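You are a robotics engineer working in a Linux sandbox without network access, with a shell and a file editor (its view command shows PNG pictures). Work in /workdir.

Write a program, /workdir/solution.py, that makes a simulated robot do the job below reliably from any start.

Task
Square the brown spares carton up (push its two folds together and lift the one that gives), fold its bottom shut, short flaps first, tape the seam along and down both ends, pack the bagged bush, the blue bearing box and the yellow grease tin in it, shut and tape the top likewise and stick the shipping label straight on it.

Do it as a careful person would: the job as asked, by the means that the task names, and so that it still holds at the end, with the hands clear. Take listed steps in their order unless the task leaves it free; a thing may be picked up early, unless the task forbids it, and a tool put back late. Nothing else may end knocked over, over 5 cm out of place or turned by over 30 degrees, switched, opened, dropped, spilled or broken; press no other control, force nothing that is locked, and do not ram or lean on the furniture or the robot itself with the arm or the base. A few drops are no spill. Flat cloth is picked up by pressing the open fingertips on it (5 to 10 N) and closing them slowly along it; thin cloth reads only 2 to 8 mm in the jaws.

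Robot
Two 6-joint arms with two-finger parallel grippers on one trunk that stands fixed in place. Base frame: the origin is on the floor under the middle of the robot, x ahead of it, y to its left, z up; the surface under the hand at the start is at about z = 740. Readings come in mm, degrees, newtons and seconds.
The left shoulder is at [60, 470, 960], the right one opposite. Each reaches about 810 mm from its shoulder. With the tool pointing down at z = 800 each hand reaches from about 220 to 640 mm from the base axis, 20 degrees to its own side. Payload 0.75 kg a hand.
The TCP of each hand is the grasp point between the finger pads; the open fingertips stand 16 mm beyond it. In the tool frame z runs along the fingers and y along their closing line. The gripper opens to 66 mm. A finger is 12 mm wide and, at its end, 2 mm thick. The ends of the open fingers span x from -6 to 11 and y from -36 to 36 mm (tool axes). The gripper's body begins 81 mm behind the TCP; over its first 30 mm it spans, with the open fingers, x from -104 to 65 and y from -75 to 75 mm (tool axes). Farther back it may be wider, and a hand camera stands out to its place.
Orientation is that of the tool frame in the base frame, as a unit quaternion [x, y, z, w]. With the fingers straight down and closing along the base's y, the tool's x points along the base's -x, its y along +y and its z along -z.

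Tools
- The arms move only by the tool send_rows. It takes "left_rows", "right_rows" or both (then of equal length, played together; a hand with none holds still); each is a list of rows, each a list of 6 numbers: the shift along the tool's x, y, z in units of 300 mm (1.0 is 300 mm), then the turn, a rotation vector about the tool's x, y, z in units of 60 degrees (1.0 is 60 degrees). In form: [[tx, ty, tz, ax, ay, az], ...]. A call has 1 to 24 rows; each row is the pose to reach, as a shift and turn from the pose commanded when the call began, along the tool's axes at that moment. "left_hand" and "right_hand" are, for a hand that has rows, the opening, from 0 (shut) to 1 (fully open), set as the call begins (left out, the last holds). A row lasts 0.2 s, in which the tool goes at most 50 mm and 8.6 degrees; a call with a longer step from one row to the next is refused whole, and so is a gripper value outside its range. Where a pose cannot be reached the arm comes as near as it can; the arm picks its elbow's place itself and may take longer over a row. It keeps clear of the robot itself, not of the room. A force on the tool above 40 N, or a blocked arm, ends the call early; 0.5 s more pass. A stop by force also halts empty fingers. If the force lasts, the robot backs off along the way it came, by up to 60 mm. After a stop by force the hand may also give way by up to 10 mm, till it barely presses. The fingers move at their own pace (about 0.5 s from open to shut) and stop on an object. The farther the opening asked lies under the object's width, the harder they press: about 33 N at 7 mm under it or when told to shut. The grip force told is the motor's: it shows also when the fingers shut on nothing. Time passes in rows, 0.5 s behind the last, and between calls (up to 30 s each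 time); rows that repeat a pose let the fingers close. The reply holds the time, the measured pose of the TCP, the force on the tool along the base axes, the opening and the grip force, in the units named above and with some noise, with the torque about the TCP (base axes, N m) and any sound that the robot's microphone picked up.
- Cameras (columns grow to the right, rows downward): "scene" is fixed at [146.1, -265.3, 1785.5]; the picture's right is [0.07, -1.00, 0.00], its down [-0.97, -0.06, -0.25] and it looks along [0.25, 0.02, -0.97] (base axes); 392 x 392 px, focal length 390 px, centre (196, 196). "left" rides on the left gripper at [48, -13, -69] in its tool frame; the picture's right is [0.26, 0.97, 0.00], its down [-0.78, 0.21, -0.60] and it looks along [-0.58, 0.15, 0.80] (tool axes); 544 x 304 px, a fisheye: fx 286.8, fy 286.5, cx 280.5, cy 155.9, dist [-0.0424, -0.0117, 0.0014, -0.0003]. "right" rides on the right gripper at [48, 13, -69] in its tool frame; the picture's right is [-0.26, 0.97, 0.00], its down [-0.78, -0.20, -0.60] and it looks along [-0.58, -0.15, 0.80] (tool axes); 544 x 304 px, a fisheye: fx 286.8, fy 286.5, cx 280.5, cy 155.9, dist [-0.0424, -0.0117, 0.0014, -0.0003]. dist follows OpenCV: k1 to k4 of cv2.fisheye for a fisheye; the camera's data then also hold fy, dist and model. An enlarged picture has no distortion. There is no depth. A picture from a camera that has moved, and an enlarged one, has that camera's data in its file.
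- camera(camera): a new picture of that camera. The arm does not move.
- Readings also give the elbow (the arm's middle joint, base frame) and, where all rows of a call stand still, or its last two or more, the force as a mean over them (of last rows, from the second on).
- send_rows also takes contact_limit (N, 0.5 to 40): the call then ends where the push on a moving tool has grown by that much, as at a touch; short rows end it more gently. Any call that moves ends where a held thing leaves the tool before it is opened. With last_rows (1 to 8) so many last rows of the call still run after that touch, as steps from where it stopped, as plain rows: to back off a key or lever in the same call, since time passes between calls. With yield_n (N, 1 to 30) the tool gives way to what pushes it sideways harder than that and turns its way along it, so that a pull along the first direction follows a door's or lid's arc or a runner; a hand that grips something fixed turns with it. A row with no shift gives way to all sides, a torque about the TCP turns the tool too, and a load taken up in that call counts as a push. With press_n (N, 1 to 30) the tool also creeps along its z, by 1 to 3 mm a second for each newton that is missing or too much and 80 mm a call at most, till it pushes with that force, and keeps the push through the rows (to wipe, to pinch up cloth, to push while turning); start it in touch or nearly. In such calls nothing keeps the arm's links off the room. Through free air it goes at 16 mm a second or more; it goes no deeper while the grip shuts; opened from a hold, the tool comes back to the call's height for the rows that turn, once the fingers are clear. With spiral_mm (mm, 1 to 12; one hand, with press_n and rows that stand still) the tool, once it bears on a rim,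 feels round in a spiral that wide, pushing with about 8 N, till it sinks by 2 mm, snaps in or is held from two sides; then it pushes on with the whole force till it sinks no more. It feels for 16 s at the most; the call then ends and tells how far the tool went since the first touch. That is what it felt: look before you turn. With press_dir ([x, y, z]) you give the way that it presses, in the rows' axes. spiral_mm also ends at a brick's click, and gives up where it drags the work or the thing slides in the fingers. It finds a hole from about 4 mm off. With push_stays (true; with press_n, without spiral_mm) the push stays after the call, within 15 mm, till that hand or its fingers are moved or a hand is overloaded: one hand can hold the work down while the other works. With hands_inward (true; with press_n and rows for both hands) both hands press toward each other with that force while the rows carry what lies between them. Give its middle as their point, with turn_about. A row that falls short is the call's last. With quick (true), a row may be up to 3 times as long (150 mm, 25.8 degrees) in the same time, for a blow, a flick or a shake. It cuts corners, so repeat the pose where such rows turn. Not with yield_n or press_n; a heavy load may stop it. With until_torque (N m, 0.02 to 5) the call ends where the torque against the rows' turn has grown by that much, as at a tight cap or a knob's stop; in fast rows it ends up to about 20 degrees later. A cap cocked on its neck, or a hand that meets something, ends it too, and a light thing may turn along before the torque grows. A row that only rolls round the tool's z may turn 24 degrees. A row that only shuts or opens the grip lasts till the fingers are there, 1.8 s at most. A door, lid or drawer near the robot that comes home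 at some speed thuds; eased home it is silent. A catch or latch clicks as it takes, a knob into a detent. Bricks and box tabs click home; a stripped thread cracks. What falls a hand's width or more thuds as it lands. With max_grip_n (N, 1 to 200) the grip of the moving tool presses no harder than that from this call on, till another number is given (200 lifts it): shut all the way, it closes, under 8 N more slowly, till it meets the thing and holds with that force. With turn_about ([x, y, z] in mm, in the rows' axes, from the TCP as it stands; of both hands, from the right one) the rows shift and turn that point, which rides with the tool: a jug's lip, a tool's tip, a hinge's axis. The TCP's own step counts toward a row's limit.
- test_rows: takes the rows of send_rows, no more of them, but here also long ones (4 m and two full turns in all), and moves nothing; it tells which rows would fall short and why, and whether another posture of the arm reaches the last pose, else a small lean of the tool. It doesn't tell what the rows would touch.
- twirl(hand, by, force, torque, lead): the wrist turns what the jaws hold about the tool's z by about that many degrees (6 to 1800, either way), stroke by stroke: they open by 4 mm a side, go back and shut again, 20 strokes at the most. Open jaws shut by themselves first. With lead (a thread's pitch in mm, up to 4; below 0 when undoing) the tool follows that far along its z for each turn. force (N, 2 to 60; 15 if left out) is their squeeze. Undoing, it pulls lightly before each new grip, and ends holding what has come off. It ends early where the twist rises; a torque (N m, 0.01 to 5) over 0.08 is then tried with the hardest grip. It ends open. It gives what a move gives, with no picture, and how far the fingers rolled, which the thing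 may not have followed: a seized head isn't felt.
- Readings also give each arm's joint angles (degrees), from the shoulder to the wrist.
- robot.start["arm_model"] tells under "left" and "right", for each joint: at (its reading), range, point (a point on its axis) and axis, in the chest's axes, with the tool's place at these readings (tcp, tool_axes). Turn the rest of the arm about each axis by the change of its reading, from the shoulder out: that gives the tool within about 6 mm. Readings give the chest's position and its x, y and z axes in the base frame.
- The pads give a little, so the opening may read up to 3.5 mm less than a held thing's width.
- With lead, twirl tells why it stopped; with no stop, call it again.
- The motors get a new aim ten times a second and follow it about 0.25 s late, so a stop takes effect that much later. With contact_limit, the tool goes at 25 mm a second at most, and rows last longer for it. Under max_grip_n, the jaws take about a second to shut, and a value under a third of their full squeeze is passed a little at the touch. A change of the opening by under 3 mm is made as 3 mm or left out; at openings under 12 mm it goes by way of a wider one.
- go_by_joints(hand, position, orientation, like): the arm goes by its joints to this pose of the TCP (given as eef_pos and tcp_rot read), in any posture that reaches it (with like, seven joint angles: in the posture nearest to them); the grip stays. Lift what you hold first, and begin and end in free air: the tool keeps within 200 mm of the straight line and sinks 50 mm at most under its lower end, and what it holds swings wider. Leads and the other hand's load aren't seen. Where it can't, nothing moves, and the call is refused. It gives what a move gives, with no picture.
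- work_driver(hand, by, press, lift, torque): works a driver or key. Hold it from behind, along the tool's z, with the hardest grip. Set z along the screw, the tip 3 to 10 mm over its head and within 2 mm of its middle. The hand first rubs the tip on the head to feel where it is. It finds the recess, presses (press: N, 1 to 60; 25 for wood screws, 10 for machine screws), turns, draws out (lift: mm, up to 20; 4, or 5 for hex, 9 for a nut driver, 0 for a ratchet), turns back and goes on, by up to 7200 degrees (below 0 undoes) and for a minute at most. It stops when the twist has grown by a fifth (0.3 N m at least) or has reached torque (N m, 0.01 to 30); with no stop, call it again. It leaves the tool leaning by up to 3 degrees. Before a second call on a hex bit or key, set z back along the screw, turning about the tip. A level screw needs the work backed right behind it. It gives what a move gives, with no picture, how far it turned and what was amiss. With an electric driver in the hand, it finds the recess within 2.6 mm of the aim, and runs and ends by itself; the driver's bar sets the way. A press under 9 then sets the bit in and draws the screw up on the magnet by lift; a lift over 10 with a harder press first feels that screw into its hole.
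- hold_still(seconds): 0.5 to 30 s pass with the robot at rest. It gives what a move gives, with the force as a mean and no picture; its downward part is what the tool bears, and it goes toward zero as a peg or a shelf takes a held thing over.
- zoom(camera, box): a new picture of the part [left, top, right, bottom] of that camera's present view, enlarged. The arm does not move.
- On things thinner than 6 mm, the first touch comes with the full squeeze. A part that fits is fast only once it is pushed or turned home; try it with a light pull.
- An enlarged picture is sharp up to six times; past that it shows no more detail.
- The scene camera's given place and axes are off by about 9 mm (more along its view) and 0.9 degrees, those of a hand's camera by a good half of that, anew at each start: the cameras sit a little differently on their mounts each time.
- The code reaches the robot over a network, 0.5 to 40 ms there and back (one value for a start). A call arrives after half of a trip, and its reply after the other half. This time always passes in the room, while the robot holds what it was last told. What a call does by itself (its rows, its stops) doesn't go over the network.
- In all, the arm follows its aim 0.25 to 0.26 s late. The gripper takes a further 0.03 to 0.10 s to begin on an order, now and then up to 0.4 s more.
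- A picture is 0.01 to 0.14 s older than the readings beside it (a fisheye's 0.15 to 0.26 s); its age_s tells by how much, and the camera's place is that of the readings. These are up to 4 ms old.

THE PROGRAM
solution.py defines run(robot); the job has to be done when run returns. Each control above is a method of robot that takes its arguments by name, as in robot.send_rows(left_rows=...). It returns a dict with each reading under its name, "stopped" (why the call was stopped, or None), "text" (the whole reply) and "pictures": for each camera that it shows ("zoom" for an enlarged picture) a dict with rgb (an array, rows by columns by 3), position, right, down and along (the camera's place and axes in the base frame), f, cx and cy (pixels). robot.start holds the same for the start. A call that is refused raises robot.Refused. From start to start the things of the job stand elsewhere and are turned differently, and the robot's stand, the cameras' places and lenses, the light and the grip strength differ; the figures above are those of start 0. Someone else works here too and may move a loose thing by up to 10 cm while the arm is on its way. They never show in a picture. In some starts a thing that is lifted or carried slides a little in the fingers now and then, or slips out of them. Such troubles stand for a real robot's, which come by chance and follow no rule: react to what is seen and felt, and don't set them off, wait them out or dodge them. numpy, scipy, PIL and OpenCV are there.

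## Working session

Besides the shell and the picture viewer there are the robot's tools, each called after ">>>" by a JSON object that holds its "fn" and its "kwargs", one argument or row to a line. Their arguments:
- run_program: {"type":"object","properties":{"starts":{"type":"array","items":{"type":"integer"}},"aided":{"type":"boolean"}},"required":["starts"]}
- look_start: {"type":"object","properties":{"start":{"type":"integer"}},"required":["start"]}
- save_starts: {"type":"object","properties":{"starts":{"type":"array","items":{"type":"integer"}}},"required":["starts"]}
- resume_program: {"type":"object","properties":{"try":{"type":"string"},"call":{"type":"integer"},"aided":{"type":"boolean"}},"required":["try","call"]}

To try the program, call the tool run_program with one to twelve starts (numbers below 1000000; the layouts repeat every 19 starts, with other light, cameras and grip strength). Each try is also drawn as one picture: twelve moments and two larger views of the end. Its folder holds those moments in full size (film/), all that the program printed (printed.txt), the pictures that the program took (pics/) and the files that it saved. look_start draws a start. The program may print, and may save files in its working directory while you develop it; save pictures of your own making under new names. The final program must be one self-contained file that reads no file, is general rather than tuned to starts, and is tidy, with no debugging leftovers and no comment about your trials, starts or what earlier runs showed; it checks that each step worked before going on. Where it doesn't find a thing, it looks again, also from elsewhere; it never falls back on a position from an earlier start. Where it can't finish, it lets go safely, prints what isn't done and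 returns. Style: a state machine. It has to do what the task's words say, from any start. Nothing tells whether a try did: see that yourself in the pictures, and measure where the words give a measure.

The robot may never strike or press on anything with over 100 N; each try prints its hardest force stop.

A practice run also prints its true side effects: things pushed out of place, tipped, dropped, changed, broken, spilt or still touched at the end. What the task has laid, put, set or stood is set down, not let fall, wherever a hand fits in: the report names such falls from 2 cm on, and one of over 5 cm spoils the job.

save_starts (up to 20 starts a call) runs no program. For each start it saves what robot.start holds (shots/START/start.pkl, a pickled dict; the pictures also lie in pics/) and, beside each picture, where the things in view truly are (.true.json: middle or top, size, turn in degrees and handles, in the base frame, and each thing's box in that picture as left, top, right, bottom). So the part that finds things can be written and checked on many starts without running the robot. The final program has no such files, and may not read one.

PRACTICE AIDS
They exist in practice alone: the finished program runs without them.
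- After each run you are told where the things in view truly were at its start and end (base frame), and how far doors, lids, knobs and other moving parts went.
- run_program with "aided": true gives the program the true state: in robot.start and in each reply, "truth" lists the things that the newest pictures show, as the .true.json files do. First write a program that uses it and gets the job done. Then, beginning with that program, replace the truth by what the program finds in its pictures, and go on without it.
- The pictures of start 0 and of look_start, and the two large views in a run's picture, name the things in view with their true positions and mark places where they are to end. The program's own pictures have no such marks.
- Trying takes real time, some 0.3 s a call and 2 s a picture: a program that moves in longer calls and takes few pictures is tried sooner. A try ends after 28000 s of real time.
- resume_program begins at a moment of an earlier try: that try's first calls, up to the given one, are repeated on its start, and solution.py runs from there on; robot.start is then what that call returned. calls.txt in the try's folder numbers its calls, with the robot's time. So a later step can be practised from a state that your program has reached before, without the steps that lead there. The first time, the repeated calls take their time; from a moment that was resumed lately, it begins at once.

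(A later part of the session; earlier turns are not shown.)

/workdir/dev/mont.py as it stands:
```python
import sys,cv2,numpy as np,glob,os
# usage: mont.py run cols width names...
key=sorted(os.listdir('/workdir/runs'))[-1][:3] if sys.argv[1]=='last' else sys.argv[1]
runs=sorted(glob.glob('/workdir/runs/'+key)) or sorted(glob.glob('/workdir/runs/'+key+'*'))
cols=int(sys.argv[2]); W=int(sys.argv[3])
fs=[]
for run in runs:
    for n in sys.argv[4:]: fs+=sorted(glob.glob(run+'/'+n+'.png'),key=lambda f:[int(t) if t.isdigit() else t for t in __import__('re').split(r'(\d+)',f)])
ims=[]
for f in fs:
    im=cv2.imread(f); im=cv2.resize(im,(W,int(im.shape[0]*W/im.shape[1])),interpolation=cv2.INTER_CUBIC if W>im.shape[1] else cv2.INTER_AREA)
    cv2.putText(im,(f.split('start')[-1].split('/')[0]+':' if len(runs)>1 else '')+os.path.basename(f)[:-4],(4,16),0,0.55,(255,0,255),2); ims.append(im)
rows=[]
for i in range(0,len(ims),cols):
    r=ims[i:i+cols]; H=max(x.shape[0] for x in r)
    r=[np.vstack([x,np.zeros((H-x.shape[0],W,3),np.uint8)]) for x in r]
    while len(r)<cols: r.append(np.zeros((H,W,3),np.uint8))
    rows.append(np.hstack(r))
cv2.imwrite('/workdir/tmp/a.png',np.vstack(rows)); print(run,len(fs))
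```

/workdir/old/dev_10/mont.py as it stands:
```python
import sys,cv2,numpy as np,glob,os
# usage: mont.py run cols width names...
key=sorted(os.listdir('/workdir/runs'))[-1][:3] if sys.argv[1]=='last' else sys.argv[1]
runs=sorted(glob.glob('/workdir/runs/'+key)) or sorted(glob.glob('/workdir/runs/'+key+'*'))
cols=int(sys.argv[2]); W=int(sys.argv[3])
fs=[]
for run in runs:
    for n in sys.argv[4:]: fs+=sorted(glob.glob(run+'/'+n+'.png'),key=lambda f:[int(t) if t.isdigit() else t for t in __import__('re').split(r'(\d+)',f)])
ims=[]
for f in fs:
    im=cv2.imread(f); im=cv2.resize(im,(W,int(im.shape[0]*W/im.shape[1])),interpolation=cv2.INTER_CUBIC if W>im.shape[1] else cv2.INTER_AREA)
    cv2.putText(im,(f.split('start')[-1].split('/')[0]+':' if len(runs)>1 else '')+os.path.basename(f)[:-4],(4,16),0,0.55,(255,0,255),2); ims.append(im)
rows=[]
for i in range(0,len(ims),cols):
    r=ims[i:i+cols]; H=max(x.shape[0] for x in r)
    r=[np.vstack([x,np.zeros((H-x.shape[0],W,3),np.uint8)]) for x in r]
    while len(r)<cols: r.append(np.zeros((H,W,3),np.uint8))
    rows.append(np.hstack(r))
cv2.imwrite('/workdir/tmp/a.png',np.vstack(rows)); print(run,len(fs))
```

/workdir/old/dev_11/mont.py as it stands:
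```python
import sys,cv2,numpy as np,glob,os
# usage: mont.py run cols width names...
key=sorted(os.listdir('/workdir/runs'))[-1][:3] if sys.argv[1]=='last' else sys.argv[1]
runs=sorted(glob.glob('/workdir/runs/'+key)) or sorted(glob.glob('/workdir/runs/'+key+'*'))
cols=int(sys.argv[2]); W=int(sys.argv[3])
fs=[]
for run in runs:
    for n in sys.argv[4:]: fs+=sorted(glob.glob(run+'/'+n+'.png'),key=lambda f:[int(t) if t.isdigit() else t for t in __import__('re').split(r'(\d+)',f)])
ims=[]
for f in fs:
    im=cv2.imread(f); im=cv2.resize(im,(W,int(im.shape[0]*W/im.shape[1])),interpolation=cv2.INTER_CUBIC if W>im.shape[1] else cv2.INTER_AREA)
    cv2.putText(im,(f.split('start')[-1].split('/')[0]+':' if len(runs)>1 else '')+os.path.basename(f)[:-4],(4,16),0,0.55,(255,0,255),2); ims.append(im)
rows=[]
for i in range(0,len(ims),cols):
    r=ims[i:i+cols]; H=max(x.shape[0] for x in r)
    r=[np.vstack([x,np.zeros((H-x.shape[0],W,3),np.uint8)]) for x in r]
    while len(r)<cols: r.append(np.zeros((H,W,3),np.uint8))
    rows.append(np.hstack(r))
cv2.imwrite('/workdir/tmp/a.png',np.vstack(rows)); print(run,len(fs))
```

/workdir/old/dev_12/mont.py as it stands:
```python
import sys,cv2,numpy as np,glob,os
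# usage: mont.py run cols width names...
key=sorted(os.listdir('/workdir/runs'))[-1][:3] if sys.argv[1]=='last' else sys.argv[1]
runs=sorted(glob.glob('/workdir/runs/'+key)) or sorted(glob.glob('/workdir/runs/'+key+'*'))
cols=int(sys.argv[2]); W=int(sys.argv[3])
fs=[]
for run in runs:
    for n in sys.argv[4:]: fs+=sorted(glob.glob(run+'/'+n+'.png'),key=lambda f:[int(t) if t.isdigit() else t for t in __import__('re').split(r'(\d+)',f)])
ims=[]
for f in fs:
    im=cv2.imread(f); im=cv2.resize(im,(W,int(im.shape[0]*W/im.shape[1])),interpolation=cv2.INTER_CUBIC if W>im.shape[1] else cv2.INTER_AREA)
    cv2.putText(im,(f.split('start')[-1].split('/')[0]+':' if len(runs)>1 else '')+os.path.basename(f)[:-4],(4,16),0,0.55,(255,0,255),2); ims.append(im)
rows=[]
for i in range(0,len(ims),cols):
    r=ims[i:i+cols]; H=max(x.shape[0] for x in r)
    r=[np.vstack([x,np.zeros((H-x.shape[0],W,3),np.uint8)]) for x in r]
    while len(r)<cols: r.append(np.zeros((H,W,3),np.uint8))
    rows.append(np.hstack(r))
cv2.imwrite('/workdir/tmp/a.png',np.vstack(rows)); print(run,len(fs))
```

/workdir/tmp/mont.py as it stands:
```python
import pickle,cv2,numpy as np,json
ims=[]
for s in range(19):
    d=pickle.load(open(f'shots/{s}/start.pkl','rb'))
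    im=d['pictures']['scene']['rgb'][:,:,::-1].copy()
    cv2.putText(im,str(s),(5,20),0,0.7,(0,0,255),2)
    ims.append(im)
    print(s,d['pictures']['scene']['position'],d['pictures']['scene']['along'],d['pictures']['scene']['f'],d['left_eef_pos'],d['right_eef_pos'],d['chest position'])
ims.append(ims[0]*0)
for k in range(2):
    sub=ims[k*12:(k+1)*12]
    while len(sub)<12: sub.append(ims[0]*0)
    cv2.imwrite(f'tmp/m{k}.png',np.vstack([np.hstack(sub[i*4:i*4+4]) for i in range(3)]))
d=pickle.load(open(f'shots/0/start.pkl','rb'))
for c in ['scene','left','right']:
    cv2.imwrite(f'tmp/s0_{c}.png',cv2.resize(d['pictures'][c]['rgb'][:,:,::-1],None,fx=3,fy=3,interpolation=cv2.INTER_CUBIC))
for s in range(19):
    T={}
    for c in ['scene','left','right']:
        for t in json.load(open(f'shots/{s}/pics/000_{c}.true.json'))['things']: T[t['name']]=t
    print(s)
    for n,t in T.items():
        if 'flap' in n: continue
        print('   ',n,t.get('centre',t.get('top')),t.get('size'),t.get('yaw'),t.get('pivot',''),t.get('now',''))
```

View /workdir/tmp/ends.png

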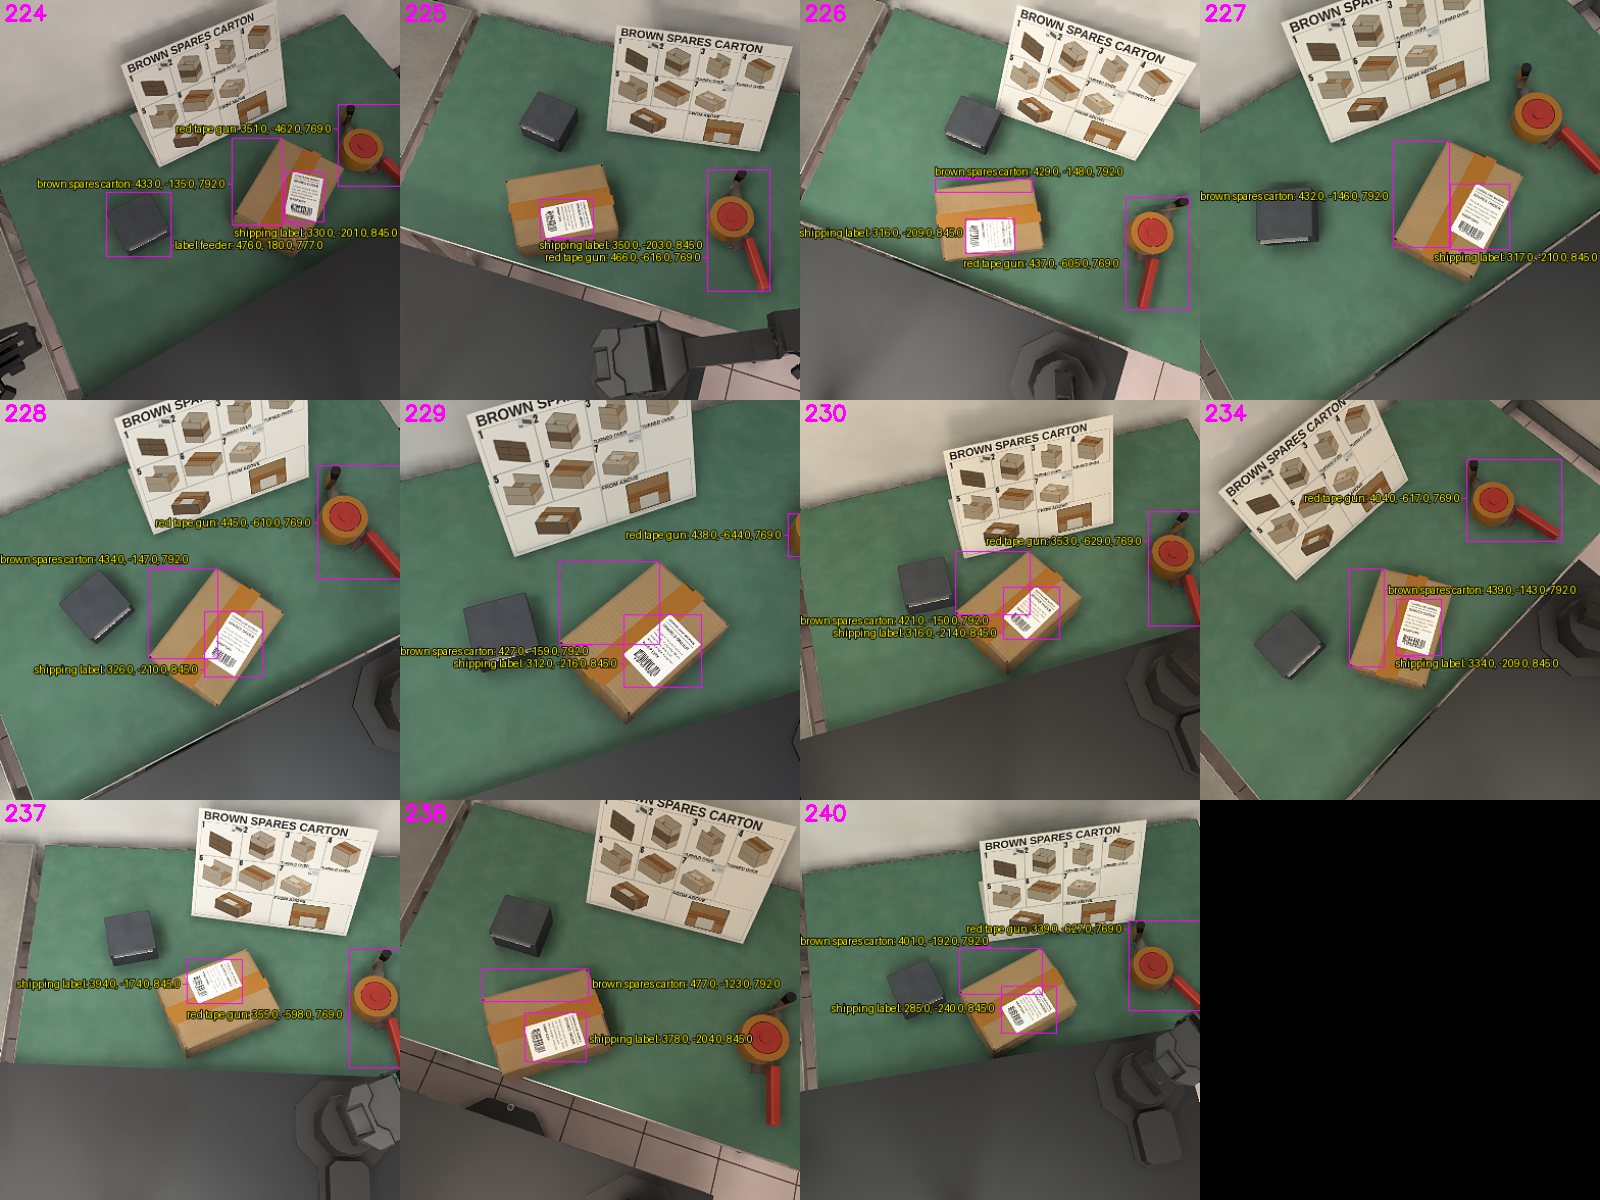

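```bash
cd /workdir; grep -n "def check_tape" -A48 solution.py | head -120; head -5 runs/109_start225/calls.txt; grep -c . runs/109_start225/calls.txt; grep -n "zoom\|camera" runs/109_start225/calls.txt | head -150 | cut -c1-140 | tail -n 100
```

```text
2494:    def check_tape(self):
2495-        if self.astray():
2496-            return self.check_tape
2497-        seam = self.stance[:3, 3] + Z * self.top
2498-        view = self.rig.look(seam, 330)
2499-        if unit(view.pose[:3, 3] - seam)[2] < cos(35):
2500-            view = look_from(self.rig, 'right', seam, FROM_ABOVE, 330, self.blocks() + self.carton())
2501-        shares = [taped(view, self.stance @ shift(z=self.top) @ turn(z=90), 2 * END - 12)]
2502-        for hand, side in SIDE.items():
2503-            wall = self.stance @ facing((0, side * END, self.top - 25), side * Y, X)
2504-            directions = [self.stance[:3, :3] @ V(x, -side, -0.7) for x in (0, 0.35, -0.35, 0.7)]
2505-            view = look_from(self.rig, hand, wall[:3, 3], directions, 230, self.blocks() + self.carton())
2506-            shares.append(taped(view, wall, 40))
2507-        self.strips += 1
2508-        if shares[0] > 0.85 and min(shares) > 0.7:
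2509-            self.finish('shut and tape its ' + ('bottom' if self.top == TALL else 'top'))
2510-            self.folds[:] = 90
2511-        else:
2512-            print('check_tape: the tape does not cover the seam and both ends')
2513-            if self.strips < len(STRIPS):
2514-                return self.ready_gun
2515-            if shares[0] < 0.5:
2516-                return None
2517-        self.strips = 0
2518-        return self.turn_over if self.top == TALL else self.lay_gun(self.gun_home, self.take_label)
2519-
2520-    def turn_over(self):
2521-        self.top, self.folds, self.tipped = LOW, np.zeros(4), -180
2522-        self.set_upright()
2523-        return self.pack
2524-
2525-    # ------------------------------------------------------------ states: the contents
2526-
2527-    def pack(self):
2528-        """Pack the next thing, or first bring it within the right hand's reach."""
2529-        if self.astray():
2530-            return self.pack
2531-        for name in self.unpacked:
2532-            self.locate_item(name)
2533-        for name in self.unpacked[::-1 if self.troubles['pack'] > 2 else 1]:
2534-            if self.plan_move('right', name, self.items[name], self.berth(name))[1]:
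2535-                self.carry('right', name, self.berth(name))
2536-                return self.check_packed
2537-            if self.set_aside(name, work_room(self.stance), True):
2538-                return self.pack
2539-        expect(not self.unpacked, 'the hands find no way to pack the rest')
2540-        return self.fold_shorts
2541-
2542-    def check_packed(self):
1 4.6 s send_rows
2 7.0 s go_by_joints
3 7.0 s camera
4 7.1 s camera
5 7.1 s camera
590
6:6 7.2 s camera
7:7 7.3 s zoom
8:8 7.4 s camera
9:9 7.5 s zoom
10:10 7.6 s zoom
13:13 13.2 s camera
16:16 16.7 s camera
19:19 19.9 s camera
22:22 25.0 s camera
26:26 32.4 s camera
29:29 35.1 s camera
32:32 38.2 s camera
37:37 48.5 s camera
40:40 51.0 s camera
43:43 53.2 s camera
46:46 55.6 s camera
49:49 57.9 s camera
52:52 61.1 s camera
55:55 63.6 s camera
57:57 67.5 s zoom
60:60 71.5 s camera
61:61 71.5 s camera
62:62 71.6 s camera
63:63 71.6 s camera
64:64 71.7 s zoom
65:65 71.7 s camera
66:66 71.8 s zoom
69:69 74.8 s camera
70:70 75.3 s camera
71:71 75.5 s camera
72:72 75.7 s camera
74:74 77.2 s camera
75:75 77.3 s zoom
76:76 85.3 s zoom
80:80 91.1 s camera
96:96 113.4 s camera
97:97 113.5 s zoom
98:98 123.1 s zoom
101:101 127.6 s camera
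116:116 147.4 s camera
117:117 147.5 s zoom
127:127 169.4 s camera
128:128 169.6 s zoom
129:129 169.7 s camera
130:130 169.8 s zoom
156:156 224.7 s zoom
172:172 253.2 s zoom
182:182 269.8 s zoom
193:193 287.9 s zoom
202:202 303.3 s zoom
205:205 306.0 s camera
207:207 308.4 s zoom
225:225 336.6 s zoom
228:228 342.6 s camera
239:239 369.7 s camera
290:290 491.1 s zoom
291:291 492.8 s zoom
294:294 496.3 s camera
297:297 499.6 s camera
312:312 534.8 s zoom
313:313 534.9 s zoom
314:314 535.1 s zoom
315:315 535.2 s zoom
320:320 541.7 s camera
337:337 568.9 s camera
339:339 571.7 s zoom
340:340 571.8 s zoom
341:341 572.0 s zoom
346:346 578.2 s camera
363:363 603.2 s camera
365:365 606.0 s zoom
366:366 606.2 s zoom
369:369 611.2 s camera
382:382 628.8 s zoom
383:383 629.0 s zoom
388:388 635.4 s camera
404:404 661.4 s camera
406:406 664.2 s zoom
407:407 664.4 s zoom
417:417 681.1 s zoom
428:428 699.3 s zoom
437:437 713.8 s zoom
440:440 716.6 s camera
442:442 719.0 s zoom
463:463 753.8 s zoom
466:466 757.7 s camera
477:477 783.8 s camera
526:526 898.5 s zoom
527:527 899.3 s zoom
530:530 902.8 s camera
533:533 905.9 s camera
536:536 909.9 s zoom
539:539 913.4 s camera
541:541 915.3 s zoom
542:542 916.4 s camera
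543:543 916.5 s zoom
546:546 922.1 s camera
558:558 941.4 s zoom
589:589 983.3 s zoom
590:590 984.8 s zoom
```

```bash
cd /workdir; cat > tmp/mid.py <<'E'
import cv2,glob,numpy as np
rows=[]
for r in sorted(glob.glob('runs/109_start*')):
    fs=sorted(glob.glob(r+'/film/*.png'))[6:12]
    ims=[]
    for f in fs:
        im=cv2.resize(cv2.imread(f),(300,300),interpolation=cv2.INTER_AREA)
        cv2.putText(im,r[-3:]+' '+f.split('/')[-1][:-4],(4,16),0,0.5,(255,0,255),2); ims.append(im)
    rows.append(np.hstack(ims))
cv2.imwrite('tmp/mid1.png',np.vstack(rows[:6]))
cv2.imwrite('tmp/mid2.png',np.vstack(rows[6:]))
E
python3 tmp/mid.py
```

```text
(no output)
```

```bash
cd /workdir; cat > tmp/chk.py <<'E'
import cv2,glob,numpy as np,re,os,json
# find the check_tape groups: zoom zoom .. camera .. camera after a long stretch without pictures
out={}
for r in sorted(glob.glob('runs/109_start*')):
    calls=[l.split() for l in open(r+'/calls.txt')]
    pics=[(int(c[0]),float(c[1]),c[3]) for c in calls if c[3] in('zoom','camera')]
    groups=[]
    for i in range(1,len(pics)):
        if pics[i][1]-pics[i-1][1]>70 and pics[i][2]=='zoom':
            groups.append(pics[i:i+5])
    print(r,[[(p[0],p[2][0]) for p in g] for g in groups])
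    fs=sorted(glob.glob(r+'/pics/*.png'),key=lambda f:int(os.path.basename(f).split('_')[0]))
    print(len(fs),len(pics), [os.path.basename(f) for f in fs[-6:]])
E
python3 tmp/chk.py; cat runs/109_start225/pics/644_zoom.json
```

```text
runs/109_start224 [[(283, 'z'), (284, 'z'), (287, 'c'), (290, 'c'), (306, 'z')], [(618, 'z'), (619, 'z'), (622, 'c'), (625, 'c'), (628, 'z')]]
130 127 ['761_zoom.png', '762_zoom.png', '763_zoom.png', '764_zoom.png', '765_zoom.png', '766_zoom.png']
runs/109_start225 [[(290, 'z'), (291, 'z'), (294, 'c'), (297, 'c'), (312, 'z')], [(526, 'z'), (527, 'z'), (530, 'c'), (533, 'c'), (536, 'z')]]
106 103 ['595_scene.png', '596_zoom.png', '599_left.png', '611_zoom.png', '643_zoom.png', '644_zoom.png']
runs/109_start226 [[(314, 'z'), (315, 'z'), (318, 'c'), (321, 'c'), (336, 'z')], [(560, 'z'), (561, 'z'), (564, 'c'), (567, 'c'), (570, 'z')]]
117 114 ['679_scene.png', '680_zoom.png', '683_left.png', '696_zoom.png', '728_zoom.png', '729_zoom.png']
runs/109_start227 [[(283, 'z'), (284, 'z'), (287, 'c'), (290, 'c'), (306, 'z')], [(577, 'z'), (578, 'z'), (581, 'c'), (584, 'c'), (587, 'z')]]
116 113 ['668_scene.png', '669_zoom.png', '672_left.png', '683_zoom.png', '715_zoom.png', '716_zoom.png']
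runs/109_start228 [[(255, 'z'), (256, 'z'), (259, 'c'), (262, 'c'), (278, 'z')], [(541, 'z'), (542, 'z'), (545, 'c'), (548, 'c'), (551, 'z')]]
109 106 ['609_scene.png', '610_zoom.png', '613_left.png', '626_zoom.png', '658_zoom.png', '659_zoom.png']
runs/109_start229 [[(267, 'z'), (268, 'z'), (271, 'c'), (274, 'c'), (290, 'z')], [(527, 'z'), (528, 'z'), (531, 'c'), (534, 'c'), (537, 'z')]]
107 104 ['592_scene.png', '593_zoom.png', '596_left.png', '607_zoom.png', '639_zoom.png', '640_zoom.png']
runs/109_start230 [[(301, 'z'), (302, 'z'), (305, 'c'), (308, 'c'), (324, 'z')], [(660, 'z'), (661, 'z'), (664, 'c'), (667, 'c'), (670, 'z')]]
135 132 ['752_scene.png', '753_zoom.png', '756_left.png', '768_zoom.png', '800_zoom.png', '801_zoom.png']
runs/109_start234 [[(272, 'z'), (273, 'z'), (276, 'c'), (279, 'c'), (294, 'z')], [(607, 'z'), (623, 'z'), (624, 'z'), (627, 'c'), (630, 'c')], [(722, 'z'), (723, 'z'), (726, 'c'), (729, 'c'), (732, 'z')]]
137 134 ['797_scene.png', '798_zoom.png', '801_left.png', '813_zoom.png', '845_zoom.png', '846_zoom.png']
runs/109_start237 [[(242, 'z'), (243, 'z'), (246, 'c'), (249, 'c'), (264, 'z')], [(503, 'z'), (504, 'z'), (507, 'c'), (510, 'c'), (513, 'z')]]
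100 97 ['570_scene.png', '571_zoom.png', '574_left.png', '585_zoom.png', '618_zoom.png', '619_zoom.png']
runs/109_start238 [[(442, 'z'), (443, 'z'), (446, 'c'), (449, 'c'), (465, 'z')], [(754, 'z'), (755, 'z'), (758, 'c'), (761, 'c'), (764, 'z')]]
146 143 ['827_scene.png', '828_zoom.png', '831_left.png', '844_zoom.png', '876_zoom.png', '877_zoom.png']
runs/109_start240 [[(274, 'z'), (275, 'z'), (278, 'c'), (281, 'c'), (296, 'z')], [(757, 'z'), (758, 'z'), (761, 'c'), (764, 'c'), (767, 'z')]]
136 133 ['851_scene.png', '852_zoom.png', '855_left.png', '866_zoom.png', '898_zoom.png', '899_zoom.png']
{"position": [-21.8, -409.8, 2091.1], "right": [0.2956, -0.9553, 0.0], "down": [-0.8987, -0.2781, -0.3391], "along": [0.3239, 0.1002, -0.9408], "f": 1571.8, "cx": 307.1, "cy": 184.9, "age_s": 0.072}
```

```bash
cd /workdir; cat > tmp/chk.py <<'E'
import cv2,glob,numpy as np,re,os,json
rows=[]
def fit(f,tag,W=220,H=150):
    im=cv2.imread(f); s=min(W/im.shape[1],H/im.shape[0])
    im=cv2.resize(im,(int(im.shape[1]*s),int(im.shape[0]*s)),interpolation=cv2.INTER_AREA)
    o=np.zeros((H,W,3),np.uint8); o[:im.shape[0],:im.shape[1]]=im
    cv2.putText(o,tag,(3,13),0,0.45,(255,0,255),1); return o
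for r in sorted(glob.glob('runs/109_start*')):
    calls=[l.split() for l in open(r+'/calls.txt')]
    pics=[(int(c[0]),float(c[1]),c[3]) for c in calls if c[3] in('zoom','camera')]
    fs=sorted(glob.glob(r+'/pics/*.png'),key=lambda f:int(os.path.basename(f).split('_')[0]))[3:]
    gs=[i for i in range(1,len(pics)) if pics[i][1]-pics[i-1][1]>70 and pics[i][2]=='zoom']
    b,t=gs[0],gs[-1]
    # last zoom before the top's short flaps: the one after the last hand-camera picture of packing
    k=[i for i in range(b+5,gs[1]) if pics[i][2]=='camera']
    sel=[(b+1,'bottom'),(b+2,'end'),(b+3,'end')]
    cand=[i for i in k if pics[i+1][2]=='zoom' and pics[i+2][2]=='zoom' and pics[i+3][2]=='zoom' and pics[i+4][2]=='zoom']
    sel.append((cand[-1]+1,'packed'))
    sel+=[(t+1,'top'),(t+2,'end'),(t+3,'end'),(len(pics)-1,'label')]
    rows.append(np.hstack([fit(fs[i],r[-3:]+' '+n) for i,n in sel]))
cv2.imwrite('tmp/c1.png',np.vstack(rows[:6])); cv2.imwrite('tmp/c2.png',np.vstack(rows[6:]))
E
python3 tmp/chk.py
```

```text
(no output)
```

View /workdir/tmp/c1.png

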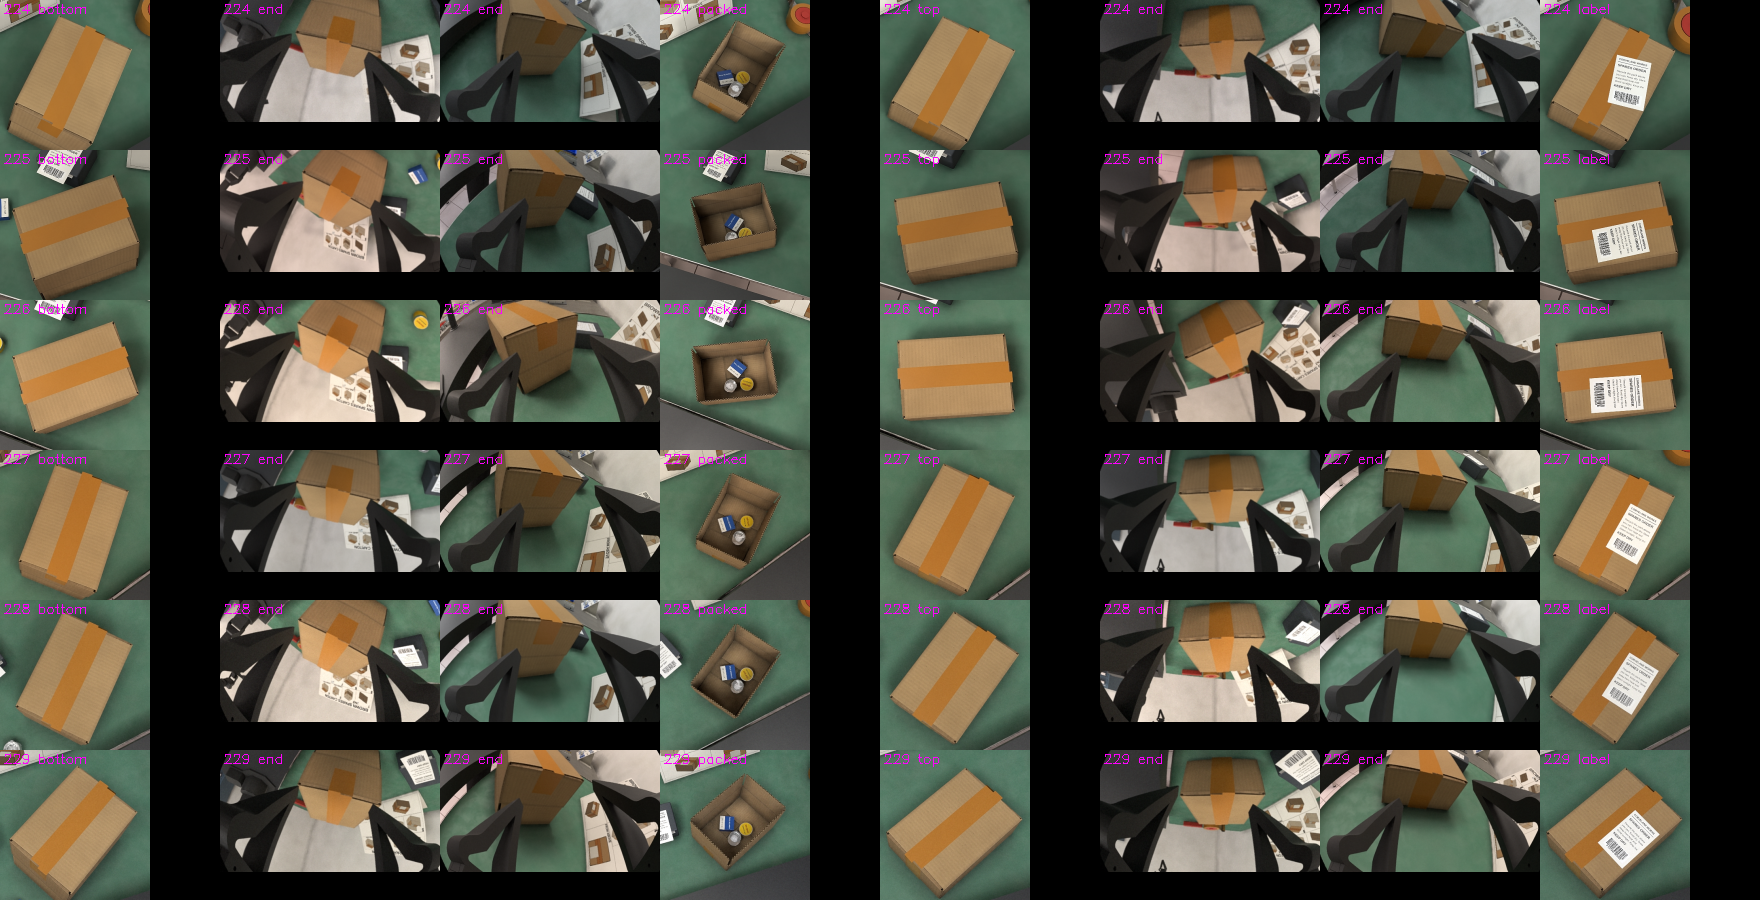

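View /workdir/tmp/c2.png

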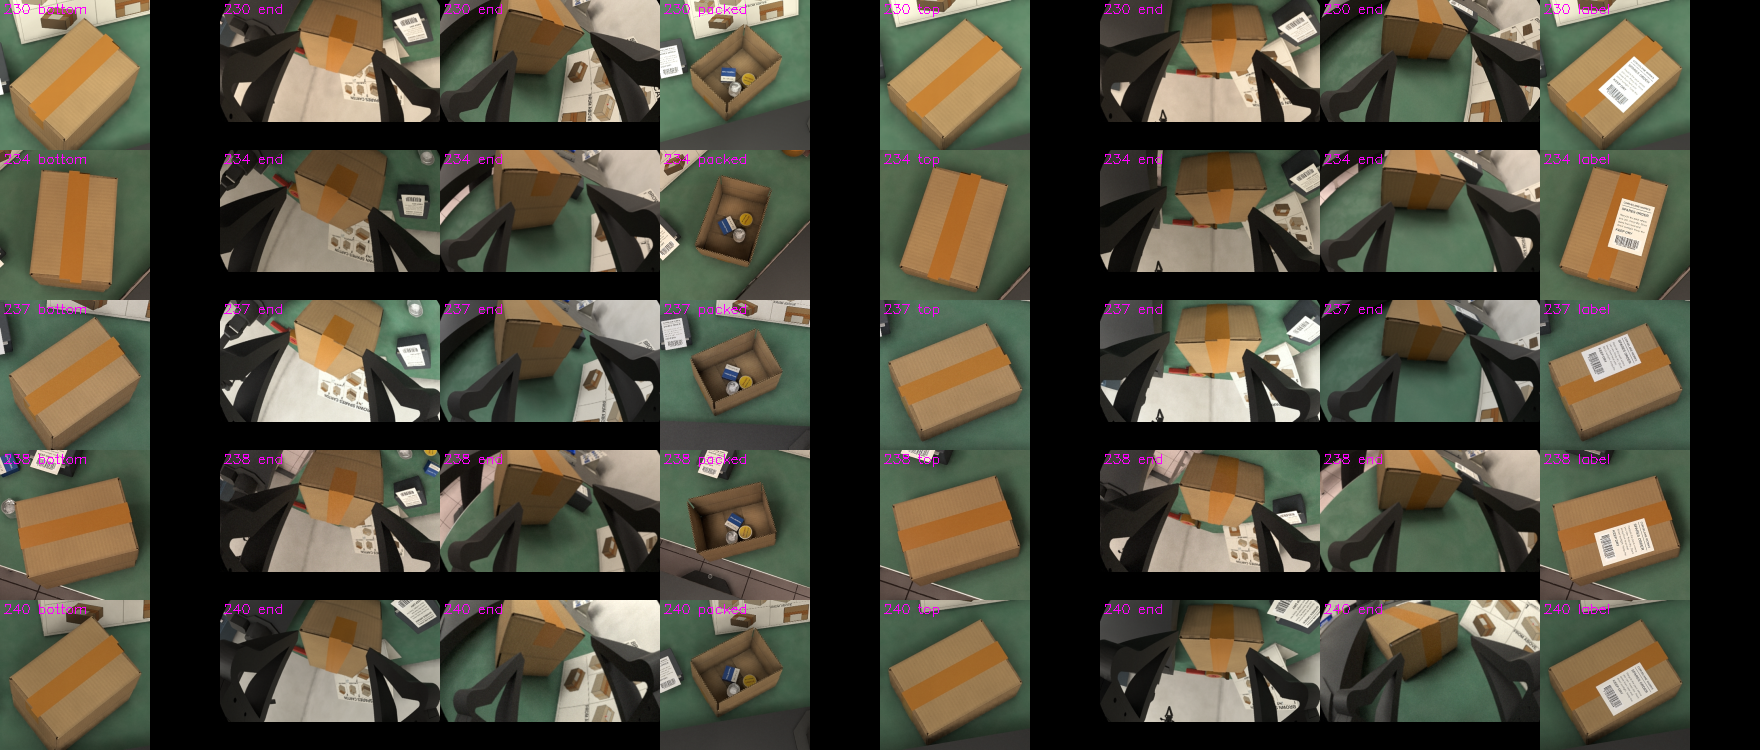

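```bash
cd /workdir; grep -n -i "truth\|debug\|open(\|imwrite\|pickle\|start [0-9]\|trial\|earlier run\|TODO\|np.save\|import " solution.py; python3 -m pyflakes solution.py 2>&1 | head; grep -n "def take_label" -A125 solution.py; tail -n 75 runs/109_start224/calls.txt | tr '\n' ';'; ls runs/109_start224/pics/*.png | sed 's/.*\///' | sort -n | tail -n 16 | tr '\n' ' '
```

```text
1:import itertools
2:from collections import Counter
3:from contextlib import suppress
4:from functools import cached_property
6:import cv2
7:import numpy as np
8:from numpy.linalg import inv, norm
9:from scipy import ndimage
10:from scipy.optimize import least_squares
11:from scipy.spatial.transform import Rotation
1295:def pop_open(rig, flat):
1334:        flat, angle = pop_open(rig, flat), 25
python3.13: No module named pyflakes
2561:    def take_label(self):
2562-        rig = self.rig
2563-        if self.astray():
2564-            return self.take_label
2565-        self.locate_label()
2566-        blocks = self.blocks() + self.carton()
2567-        with suppress(Trouble):
2568-            seen = find_label(look_from(rig, 'left', self.label[:3, 3], FROM_ABOVE, 230, blocks), self.label, 200, 160)
2569-            self.label = self.label if seen is None else seen
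2570-        _, (flip, aside, pitch, across), q = plan_label(rig.arm['left'], self.label, self.stance, self.blocks('feeder'))
2571-        expect(q is not None, 'the left arm finds no clear way to the label')
2572-        self.label_hold = flip, aside, across
2573-        travel(rig, 'left', q, blocks)
2574-        peel_label(rig, peeling_way(self.label, flip, aside, pitch))
2575-        rig.move({'left': laying_way(label_spot(self.stance, across), flip, aside)[0]}, step=25)
2576-        return self.stick_label
2577-
2578-    def stick_label(self):
2579-        """See how the label hangs in the jaws; the left hand lays it on, the right one presses it down."""
2580-        rig, (*hold, across) = self.rig, self.label_hold
2581-        spot = label_spot(self.stance, across)
2582-        rig.settle(['left'])
2583-        hanging = hanging_label(spot)
2584-        seen = find_label(rig.look(hanging[:3, 3], 300), hanging, 220, 180, 18)
2585-        if seen is None and find_label(rig.look(self.label[:3, 3], 260), self.label, 200, 160) is not None:
2586-            print('stick_label: the label is still on its feeder')
2587-            self.let_go('left')
2588-            return self.take_label
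2589-        twist = -hold[1] / 12  # jaws that come from aside twist the label a little; only a plain difference from that is believed
2590-        _, y, _, _, _, yaw = V(0, 0, 0, 0, 0, twist) if seen is None else local(hanging, seen)
2591-        way = laying_way(spot @ inv(level(0, y * (abs(y) > 8), 0, yaw if abs(yaw - twist) > 6 else twist)), *hold)
2592-
2593-        def make(*dabbing):
2594-            return [dab_at(spot, x, z, *dabbing) for x, z in ((130, 90), (40, 30), (40, 0), (-50, 0))]
2595-
2596-        dabbing, q = choose(rig.arm['right'], make, itertools.product((15, 30), (1, -1)), self.blocks(), 50)
2597-        travel(rig, 'right', q, self.blocks() + self.carton())
2598-        rig.grip({'right': 50}, 2)
2599-        rig.move({'left': way[1:4]}, step=7)
2600-        for x in (40, 15):
2601-            dab(rig, spot, x, *dabbing)
2602-        rig.move({'left': way[4]}, step=2, grip={'left': 14})
2603-        rig.move({'left': way[5]}, step=5)
2604-        rig.move({'left': way[6]}, step=20)
2605-        for x in (-8, -30, -50):
2606-            dab(rig, spot, x, *dabbing)
2607-        rig.move({'right': shift(z=20) @ rig.aim('right')}, step=8, push={'right': NO_PUSH})
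2608-        withdraw(rig, 'right')
2609-        return self.check_label
2610-
2611-    def check_label(self):
2612-        self.locate_carton()
2613-        lid = self.stance @ shift(z=self.top)
2614-        label = self.seek('label', lambda view: find_label(view, lid @ turn(z=90), 280, 210), lid[:3, 3], 330)
2615-        off = local(lid, label)
2616-        expect(abs(wrap(off[5], 90)) < 6, 'the label is askew')
2617-        self.park()
2618-        self.finish('stick the label on')
2619-        return None
2620-
2621-    # ------------------------------------------------------------ troubles
2622-
2623-    def lift_out(self, hand):
2624-        """Raise a hand that is in the carton straight out of it."""
2625-        here = self.rig.aim(hand)
2626-        if self.stance is not None and gap(hand_hull(here)[-2:, :3], self.carton()) < -8:
2627-            with suppress(Trouble):
2628-                self.rig.move({hand: shift(z=TABLE + self.top + FLAP + 10 - here[2, 3]) @ here}, step=20)
2629-
2630-    def let_go(self, hand):
2631-        """Take a hand off whatever it presses or holds."""
2632-        rig, arm = self.rig, self.rig.arm[hand]
2633-        if arm.push.any():
2634-            with suppress(Trouble):
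2635-                rig.move({hand: shift(z=-20 * np.sign(arm.push[2])) @ arm.aim}, step=10, push={hand: NO_PUSH})
2636-        if rig.reading[hand + '_grasp_force'] > 5:
2637-            with suppress(Trouble):
2638-                rig.grip({hand: rig.width(hand) + 12})
2639-        arm.load = NO_LOAD
2640-        self.lift_out(hand)
2641-        if arm.pose[2, 3] < TABLE + 300:
2642-            withdraw(rig, hand)
2643-
2644-    def put_down(self):
2645-        """Lay what a hand still carries back where it was taken."""
2646-        rig = self.rig
2647-        if self.stroke and rig.width('right') > 10:
2648-            rig.move({'right': shift(z=40) @ rig.aim('right')}, step=15, push={'right': gun_push(rig.aim('right') @ inv(GRIP), GRIP)})
2649-            self.lay_gun_back()
2650-        if self.held and rig.width(self.held[0]) > 25 and len(rig.arm[self.held[0]].load):
2651-            hand, name, way = self.held
2652-            self.lift_out(hand)
2653-            withdraw(rig, hand, 100)
2654-            travel(rig, hand, choose(rig.arm[hand], lambda: way, [()], [])[1], self.blocks(name) + self.carton())
2655-            release_item(rig, hand, name, way)
2656-
2657-    def clear_hands(self):
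2658-        with suppress(Trouble):
2659-            self.put_down()
2660-        self.stroke = self.held = None
2661-        for hand in HANDS[::-1]:
2662-            self.let_go(hand)
2663-            with suppress(Trouble):
2664-                self.park([hand])
2665-
2666-    def recover(self, state, trouble):
2667-        """Let go safely after a trouble; returns the state to go on from, or None."""
2668-        print(f'{state.__name__}: {trouble}')
2669-        self.troubles[state.__name__] += 1
2670-        self.troubled = True
2671-        self.clear_hands()
2672-        if self.troubles[state.__name__] >= TRIES:
2673-            self.gun_goal = None
2674-            return self.then if state == self.place_gun else None
2675-        then = {self.stand_up: self.fold_shorts, self.fold_longs: self.ready_gun, self.take_gun: self.ready_gun, self.tape: self.check_tape,
2676-                self.return_gun: self.check_tape, self.turn_over: self.pack, self.pack: self.check_packed,
2677-                self.stick_label: self.check_label}.get(state, state)
2678-        return then if self.gun_goal is None or state == self.place_gun else self.lay_gun(self.gun_goal, then)
2679-
2680-
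2681-def run(robot):
2682-    job = Job(robot)
2683-    state = job.survey
2684-    while state and job.visits[state.__name__] < VISITS:
2685-        job.visits[state.__name__] += 1
2686-        try:
638 1069.3 s send_rows;639 1070.8 s send_rows;640 1072.6 s send_rows;641 1073.6 s send_rows;642 1074.5 s send_rows;643 1075.9 s send_rows;644 1077.0 s send_rows;645 1078.2 s send_rows;646 1079.3 s send_rows;647 1080.1 s send_rows;648 1083.0 s send_rows;649 1085.0 s go_by_joints;650 1085.0 s zoom;651 1088.3 s go_by_joints;652 1089.4 s send_rows;653 1089.4 s camera;654 1092.1 s go_by_joints;655 1092.1 s zoom;656 1093.7 s camera;657 1093.8 s zoom;658 1095.6 s go_by_joints;659 1096.5 s send_rows;660 1096.5 s camera;661 1099.6 s go_by_joints;662 1101.0 s send_rows;663 1101.9 s send_rows;664 1103.5 s send_rows;665 1105.2 s send_rows;666 1106.8 s send_rows;667 1109.0 s send_rows;668 1110.3 s send_rows;669 1114.3 s send_rows;670 1115.4 s send_rows;671 1116.3 s send_rows;672 1116.4 s zoom;673 1118.8 s go_by_joints;674 1120.0 s send_rows;675 1123.7 s send_rows;676 1125.5 s send_rows;677 1126.6 s send_rows;678 1127.8 s send_rows;679 1128.7 s send_rows;680 1129.7 s send_rows;681 1130.8 s send_rows;682 1132.0 s send_rows;683 1133.1 s send_rows;684 1135.0 s send_rows;685 1136.6 s send_rows;686 1137.6 s send_rows;687 1138.6 s send_rows;688 1139.7 s send_rows;689 1140.9 s send_rows;690 1141.8 s send_rows;691 1142.8 s send_rows;692 1143.9 s send_rows;693 1145.1 s send_rows;694 1146.0 s send_rows;695 1147.0 s send_rows;696 1148.1 s send_rows;697 1149.2 s send_rows;698 1150.4 s send_rows;699 1152.2 s send_rows;700 1153.8 s go_by_joints;701 1155.3 s go_by_joints;702 1158.0 s go_by_joints;703 1158.1 s zoom;704 1159.1 s zoom;705 1159.2 s zoom;706 1160.7 s zoom;707 1160.8 s zoom;708 1161.9 s zoom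;709 1161.9 s zoom;710 1163.1 s zoom;711 1163.1 s zoom;712 1164.2 s zoom;706_right.png 708_zoom.png 709_scene.png 710_zoom.png 713_left.png 725_zoom.png 757_zoom.png 758_zoom.png 759_zoom.png 760_zoom.png 761_zoom.png 762_zoom.png 763_zoom.png 764_zoom.png 765_zoom.png 766_zoom.png 
```

```bash
cd /workdir; python3 dev/mont.py 109_start224/pics 2 700 710_zoom 713_left 725_zoom 758_zoom; cp tmp/a.png tmp/l224.png; grep -n "def find_label" -B30 -A95 solution.py | sed -n 1,200p
```

```text
/workdir/runs/109_start224/pics 4
1049-            score = np.dstack([view.at(points[:, :, :8], 'red'), view.at(points[:, :, 8:], 'tape', 'yellow', 'red')]).mean(2)
1050-            spot, yaw = np.unravel_index(score.argmax(), score.shape)
1051-            start = level(*spots[spot], 5 * yaw)
1052-            change, _, share = robust_fit(lambda v: misses(start @ level(*v[:2], 0, v[2]) @ seat) - v[3], (10, 10, 6, 0.7))
1053-            merit = score.max() + share + 0.1 * lies_flat(rest)
1054-            if merit > best[0]:
1055-                best = merit, start @ level(*change[:2], 0, change[2]) @ seat
1056-    return best[1]
1057-
1058-
1059-def gun_in_hand(view, tool, grip):
1060-    """The hand's pose on the gun, from the hub, the handle's front and the roll that its camera shows; None if they are not near."""
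1061-    def fit(swivel, widest):
1062-        start = grip @ turn(y=swivel)
1063-        change, _, share = robust_fit(lambda v: np.concatenate([view.misses(rays, tool @ small(v) @ inv(start), shape)
1064-                                                                for rays, shape in parts]), (4, 2.5, 3, 0.5, 5, 0.5), widest)
1065-        return share, start @ inv(small(change))
1066-
1067-    ground = opened(view.mask('mat', 'pale'))
1068-    fingers = opened(view.image.max(2) < 0.42 * np.median(view.image[ground, 1] if ground.any() else 100))
1069-    shiny = view.edges(grown(ground, 7) & ~grown(fingers | opened(view.mask('red')), 9))
1070-    outlines = ((view.outline(['red'], most=3000), GUN_HUB, 80), (view.outline(['red'], ['tape', 'card'], 3000), GUN_BAR, 30),
1071-                (view.outline(['tape', 'card'], ['mat', 'pale'], 3000), GUN_ROLL, 60), (shiny, GUN_ROLL, 160))
1072-    parts = [(rays[np.abs(view.misses(rays, tool @ inv(grip), shape)) < 45][:most], shape) for rays, shape, most in outlines]
1073-    if sum(len(rays) for rays, _ in parts[:3]) < 50:
1074-        return None
1075-    share, found = max([fit(0, 30)] + [fit(swivel, 4) for swivel in range(-3, 10, 3)], key=lambda entry: entry[0])
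1076-    return found if share > 0.22 else None
1077-
1078-
1079:def find_label(view, frame, length, width, slack=6):
1080-    """The label, where it lies in the xy plane of the frame; its size may seem off by the slack."""
1081-    for step in (3, 1):
1082-        points = grid(np.eye(4), length, width, step)
1083-        white = ndimage.binary_fill_holes(grown(view.at(apply(frame, points), 'white') > 0.4, 3))
1084-        parts = [part for part in patches(opened(white, 24 // step))
1085-                 if np.abs(np.sort(rectangle(points[part])[1])[::-1] - 2 * step - LABEL).max() < slack + 3 * step]
1086-        if not parts:
1087-            return None
1088-        middle, size, yaw = rectangle(points[parts[0]])
1089-        if step == 1:  # the line between its long edges tells its turn best
1090-            spine = V(*(row[on][[0, -1]].mean(0) for row, on in zip(points, parts[0]) if on.any()))[18:-18]
1091-            middle[1], yaw = spine[:, 1].mean(), bearing([1, np.polyfit(spine[:, 0], spine[:, 1], 1)[0]])
1092-        frame, length, width = frame @ level(*middle, 0, wrap(yaw + 90 * (size[0] < size[1]), 180)), 170, 120
1093-    return frame
1094-
1095-
1096-def find_tube(view, place, angles):
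1097-    """x, y, yaw and corner angle of the carton that lies near this place; None if it is not seen."""
1098-    rays, fits = view.card_outline(), []
1099-    for angle in angles:
1100-        guess = V(*place[:3], angle)
1101-        change, _, share = robust_fit(lambda v: view.misses(rays, lying(*guess + v), panels(angle + v[3])), (25, 25, 6, 15), 30)
1102-        fits.append((share, guess + change))
1103-    share, found = max(fits, key=lambda fit: fit[0])
1104-    return found if share > 0.55 and len(rays) > 100 else None
1105-
1106-
1107-def extents(top, folds, tipped):
1108-    """How far the carton reaches from its walls' middle toward the robot, away from it, down and up, if it is tipped so about its length."""
1109-    below, above = top - SHUT_END, OPEN_END if min(folds) < 80 else SHUT_END
1110-    return {0: (BACK, BACK, below, above), -90: (above, below, BACK, BACK),
1111-            90: (below, above, BACK, BACK), -180: (BACK, BACK, above, below)}[tipped]
1112-
1113-
1114-def find_stance(view, guess, top, folds, tipped):
1115-    """The stance of the carton that is expected near the guess in this posture, its folds and its tipping; None if it is not seen."""
1116-    lower, rays = OPEN if top == TALL else (90,) * 4, view.card_outline()
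1117-
1118-    def fit(start, tipping, flaps=folds, spring=6):
1119-        seat = shift(z=extents(top, flaps, tipping)[2]) @ turn(y=tipping) @ turn(z=90)
1120-        change, _, share = robust_fit(lambda v: view.misses(rays, start @ level(*v[:2], 0, v[2]) @ seat,
1121-                                                            panels(90 + v[3], flaps + v[4:], lower)),
1122-                                      (25, 25, 10, 3, *np.where(np.less(flaps, 45), spring, 0.01)), 30)
1123-        return share - 0.07 * (tipping != tipped or flaps is not folds), start @ level(*change[:2], 0, change[2]), flaps, tipping
1124-
1125-    if len(rays) < 100:
1126-        return None
1127-    fits = [fit(guess, tipped)]
1128-    if fits[0][0] < 0.92 and min(folds[::2]) > 80:  # the long flaps may have sprung up, or stayed down
1129-        fits += [fit(guess, tipped, V(folds[0], fold, folds[2], fold), 15) for fold in (30, 90)]
1130-    best = max(entry[0] for entry in fits)
1131-    if best < 0.7:
1132-        fits += [fit(guess @ level(70 * cos(a), 70 * sin(a), 0, yaw), tipped) for a in range(0, 360, 60) for yaw in (-15, 15)]
1133-    if best < 0.92:
1134-        _, _, below, above = extents(top, folds, 0)  # it can stand on its head only if it has just been turned over
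1135-        postures = {0, -90} if below == above else {0, -90, 90} if folds.any() else {0, -90, 90, -180}
1136-        fits += [fit(guess @ shift(x), other) for other in postures - {tipped} for x in (0, -50, 50)]
1137-    share, stance, flaps, tipping = max(fits, key=lambda entry: entry[0])
1138-    return (stance, flaps, tipping) if share > (0.5 if tipping == tipped else 0.65) else None
1139-
1140-
1141-def taped(view, frame, length):
1142-    """The share of a line along the frame's x axis that is yellower than the card beside it; a dark finger may hide a little of it."""
1143-    points = grid(frame, length, 120, 4)
1144-    red, yellow = view.sample(view.image[..., 0], points), view.sample(np.log(view.image[..., 0] / view.image[..., 2]), points)
1145-    shown = np.median(red[:, 12:19], axis=1) > 0.5 * np.median(red)
1146-    covered = np.median(yellow[:, 12:19], axis=1) - np.median(np.c_[yellow[:, :5], yellow[:, -5:]], axis=1) > 0.17
1147-    return np.sum(covered & shown) / max(shown.sum(), 0.85 * len(shown))
1148-
1149-
1150-# ---------------------------------------------------------------- squaring the carton
1151-# The flat carton's frame lies on the table under its front wall's middle. Its folds are at y = 120 and y = -290.
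1152-
1153-SIDE = {'left': 1, 'right': -1}
1154-LEFT_FOLD, RIGHT_FOLD = LENGTH / 2, -LENGTH / 2 - WIDTH
1155-FOLD_FINGER = V(-5.4, 0, 5)  # where the right hand's fingers meet their fold
1156-INSET = -11.0  # the hands work a little toward the robot, away from the label's feeder
1157-ELBOW_ROOM = 14.0  # the least gap between a loose thing and the work
1158-WELL_OPEN = 60.0  # a corner angle from which one hand can go on
1159-OVERBEND = 135.0  # the corner angle from which the carton springs back to square
1160-
1161-
1162-def tips_at(point, along, closing):
1163-    """The pose whose fingertips have their middle at the point."""
1164-    return facing(point, along, closing) @ shift(-3, 0, -16)
1165-
1166-
1167-def flat_frame(place):
1168-    return level(*place[:2], TABLE, place[2])
1169-
1170-
1171-def tube_block(place, angle):
1172-    low, high = -LENGTH / 2 - WIDTH * max(cos(angle), 0), LENGTH / 2 - WIDTH * min(cos(angle), 0)
1173-    height = WIDTH * sin(angle) + 2 * CARD
1174-    return block(flat_frame(place) @ shift(0, (low + high) / 2, height / 2), 2 * OPEN_END, high - low + 2 * CARD, height)
```

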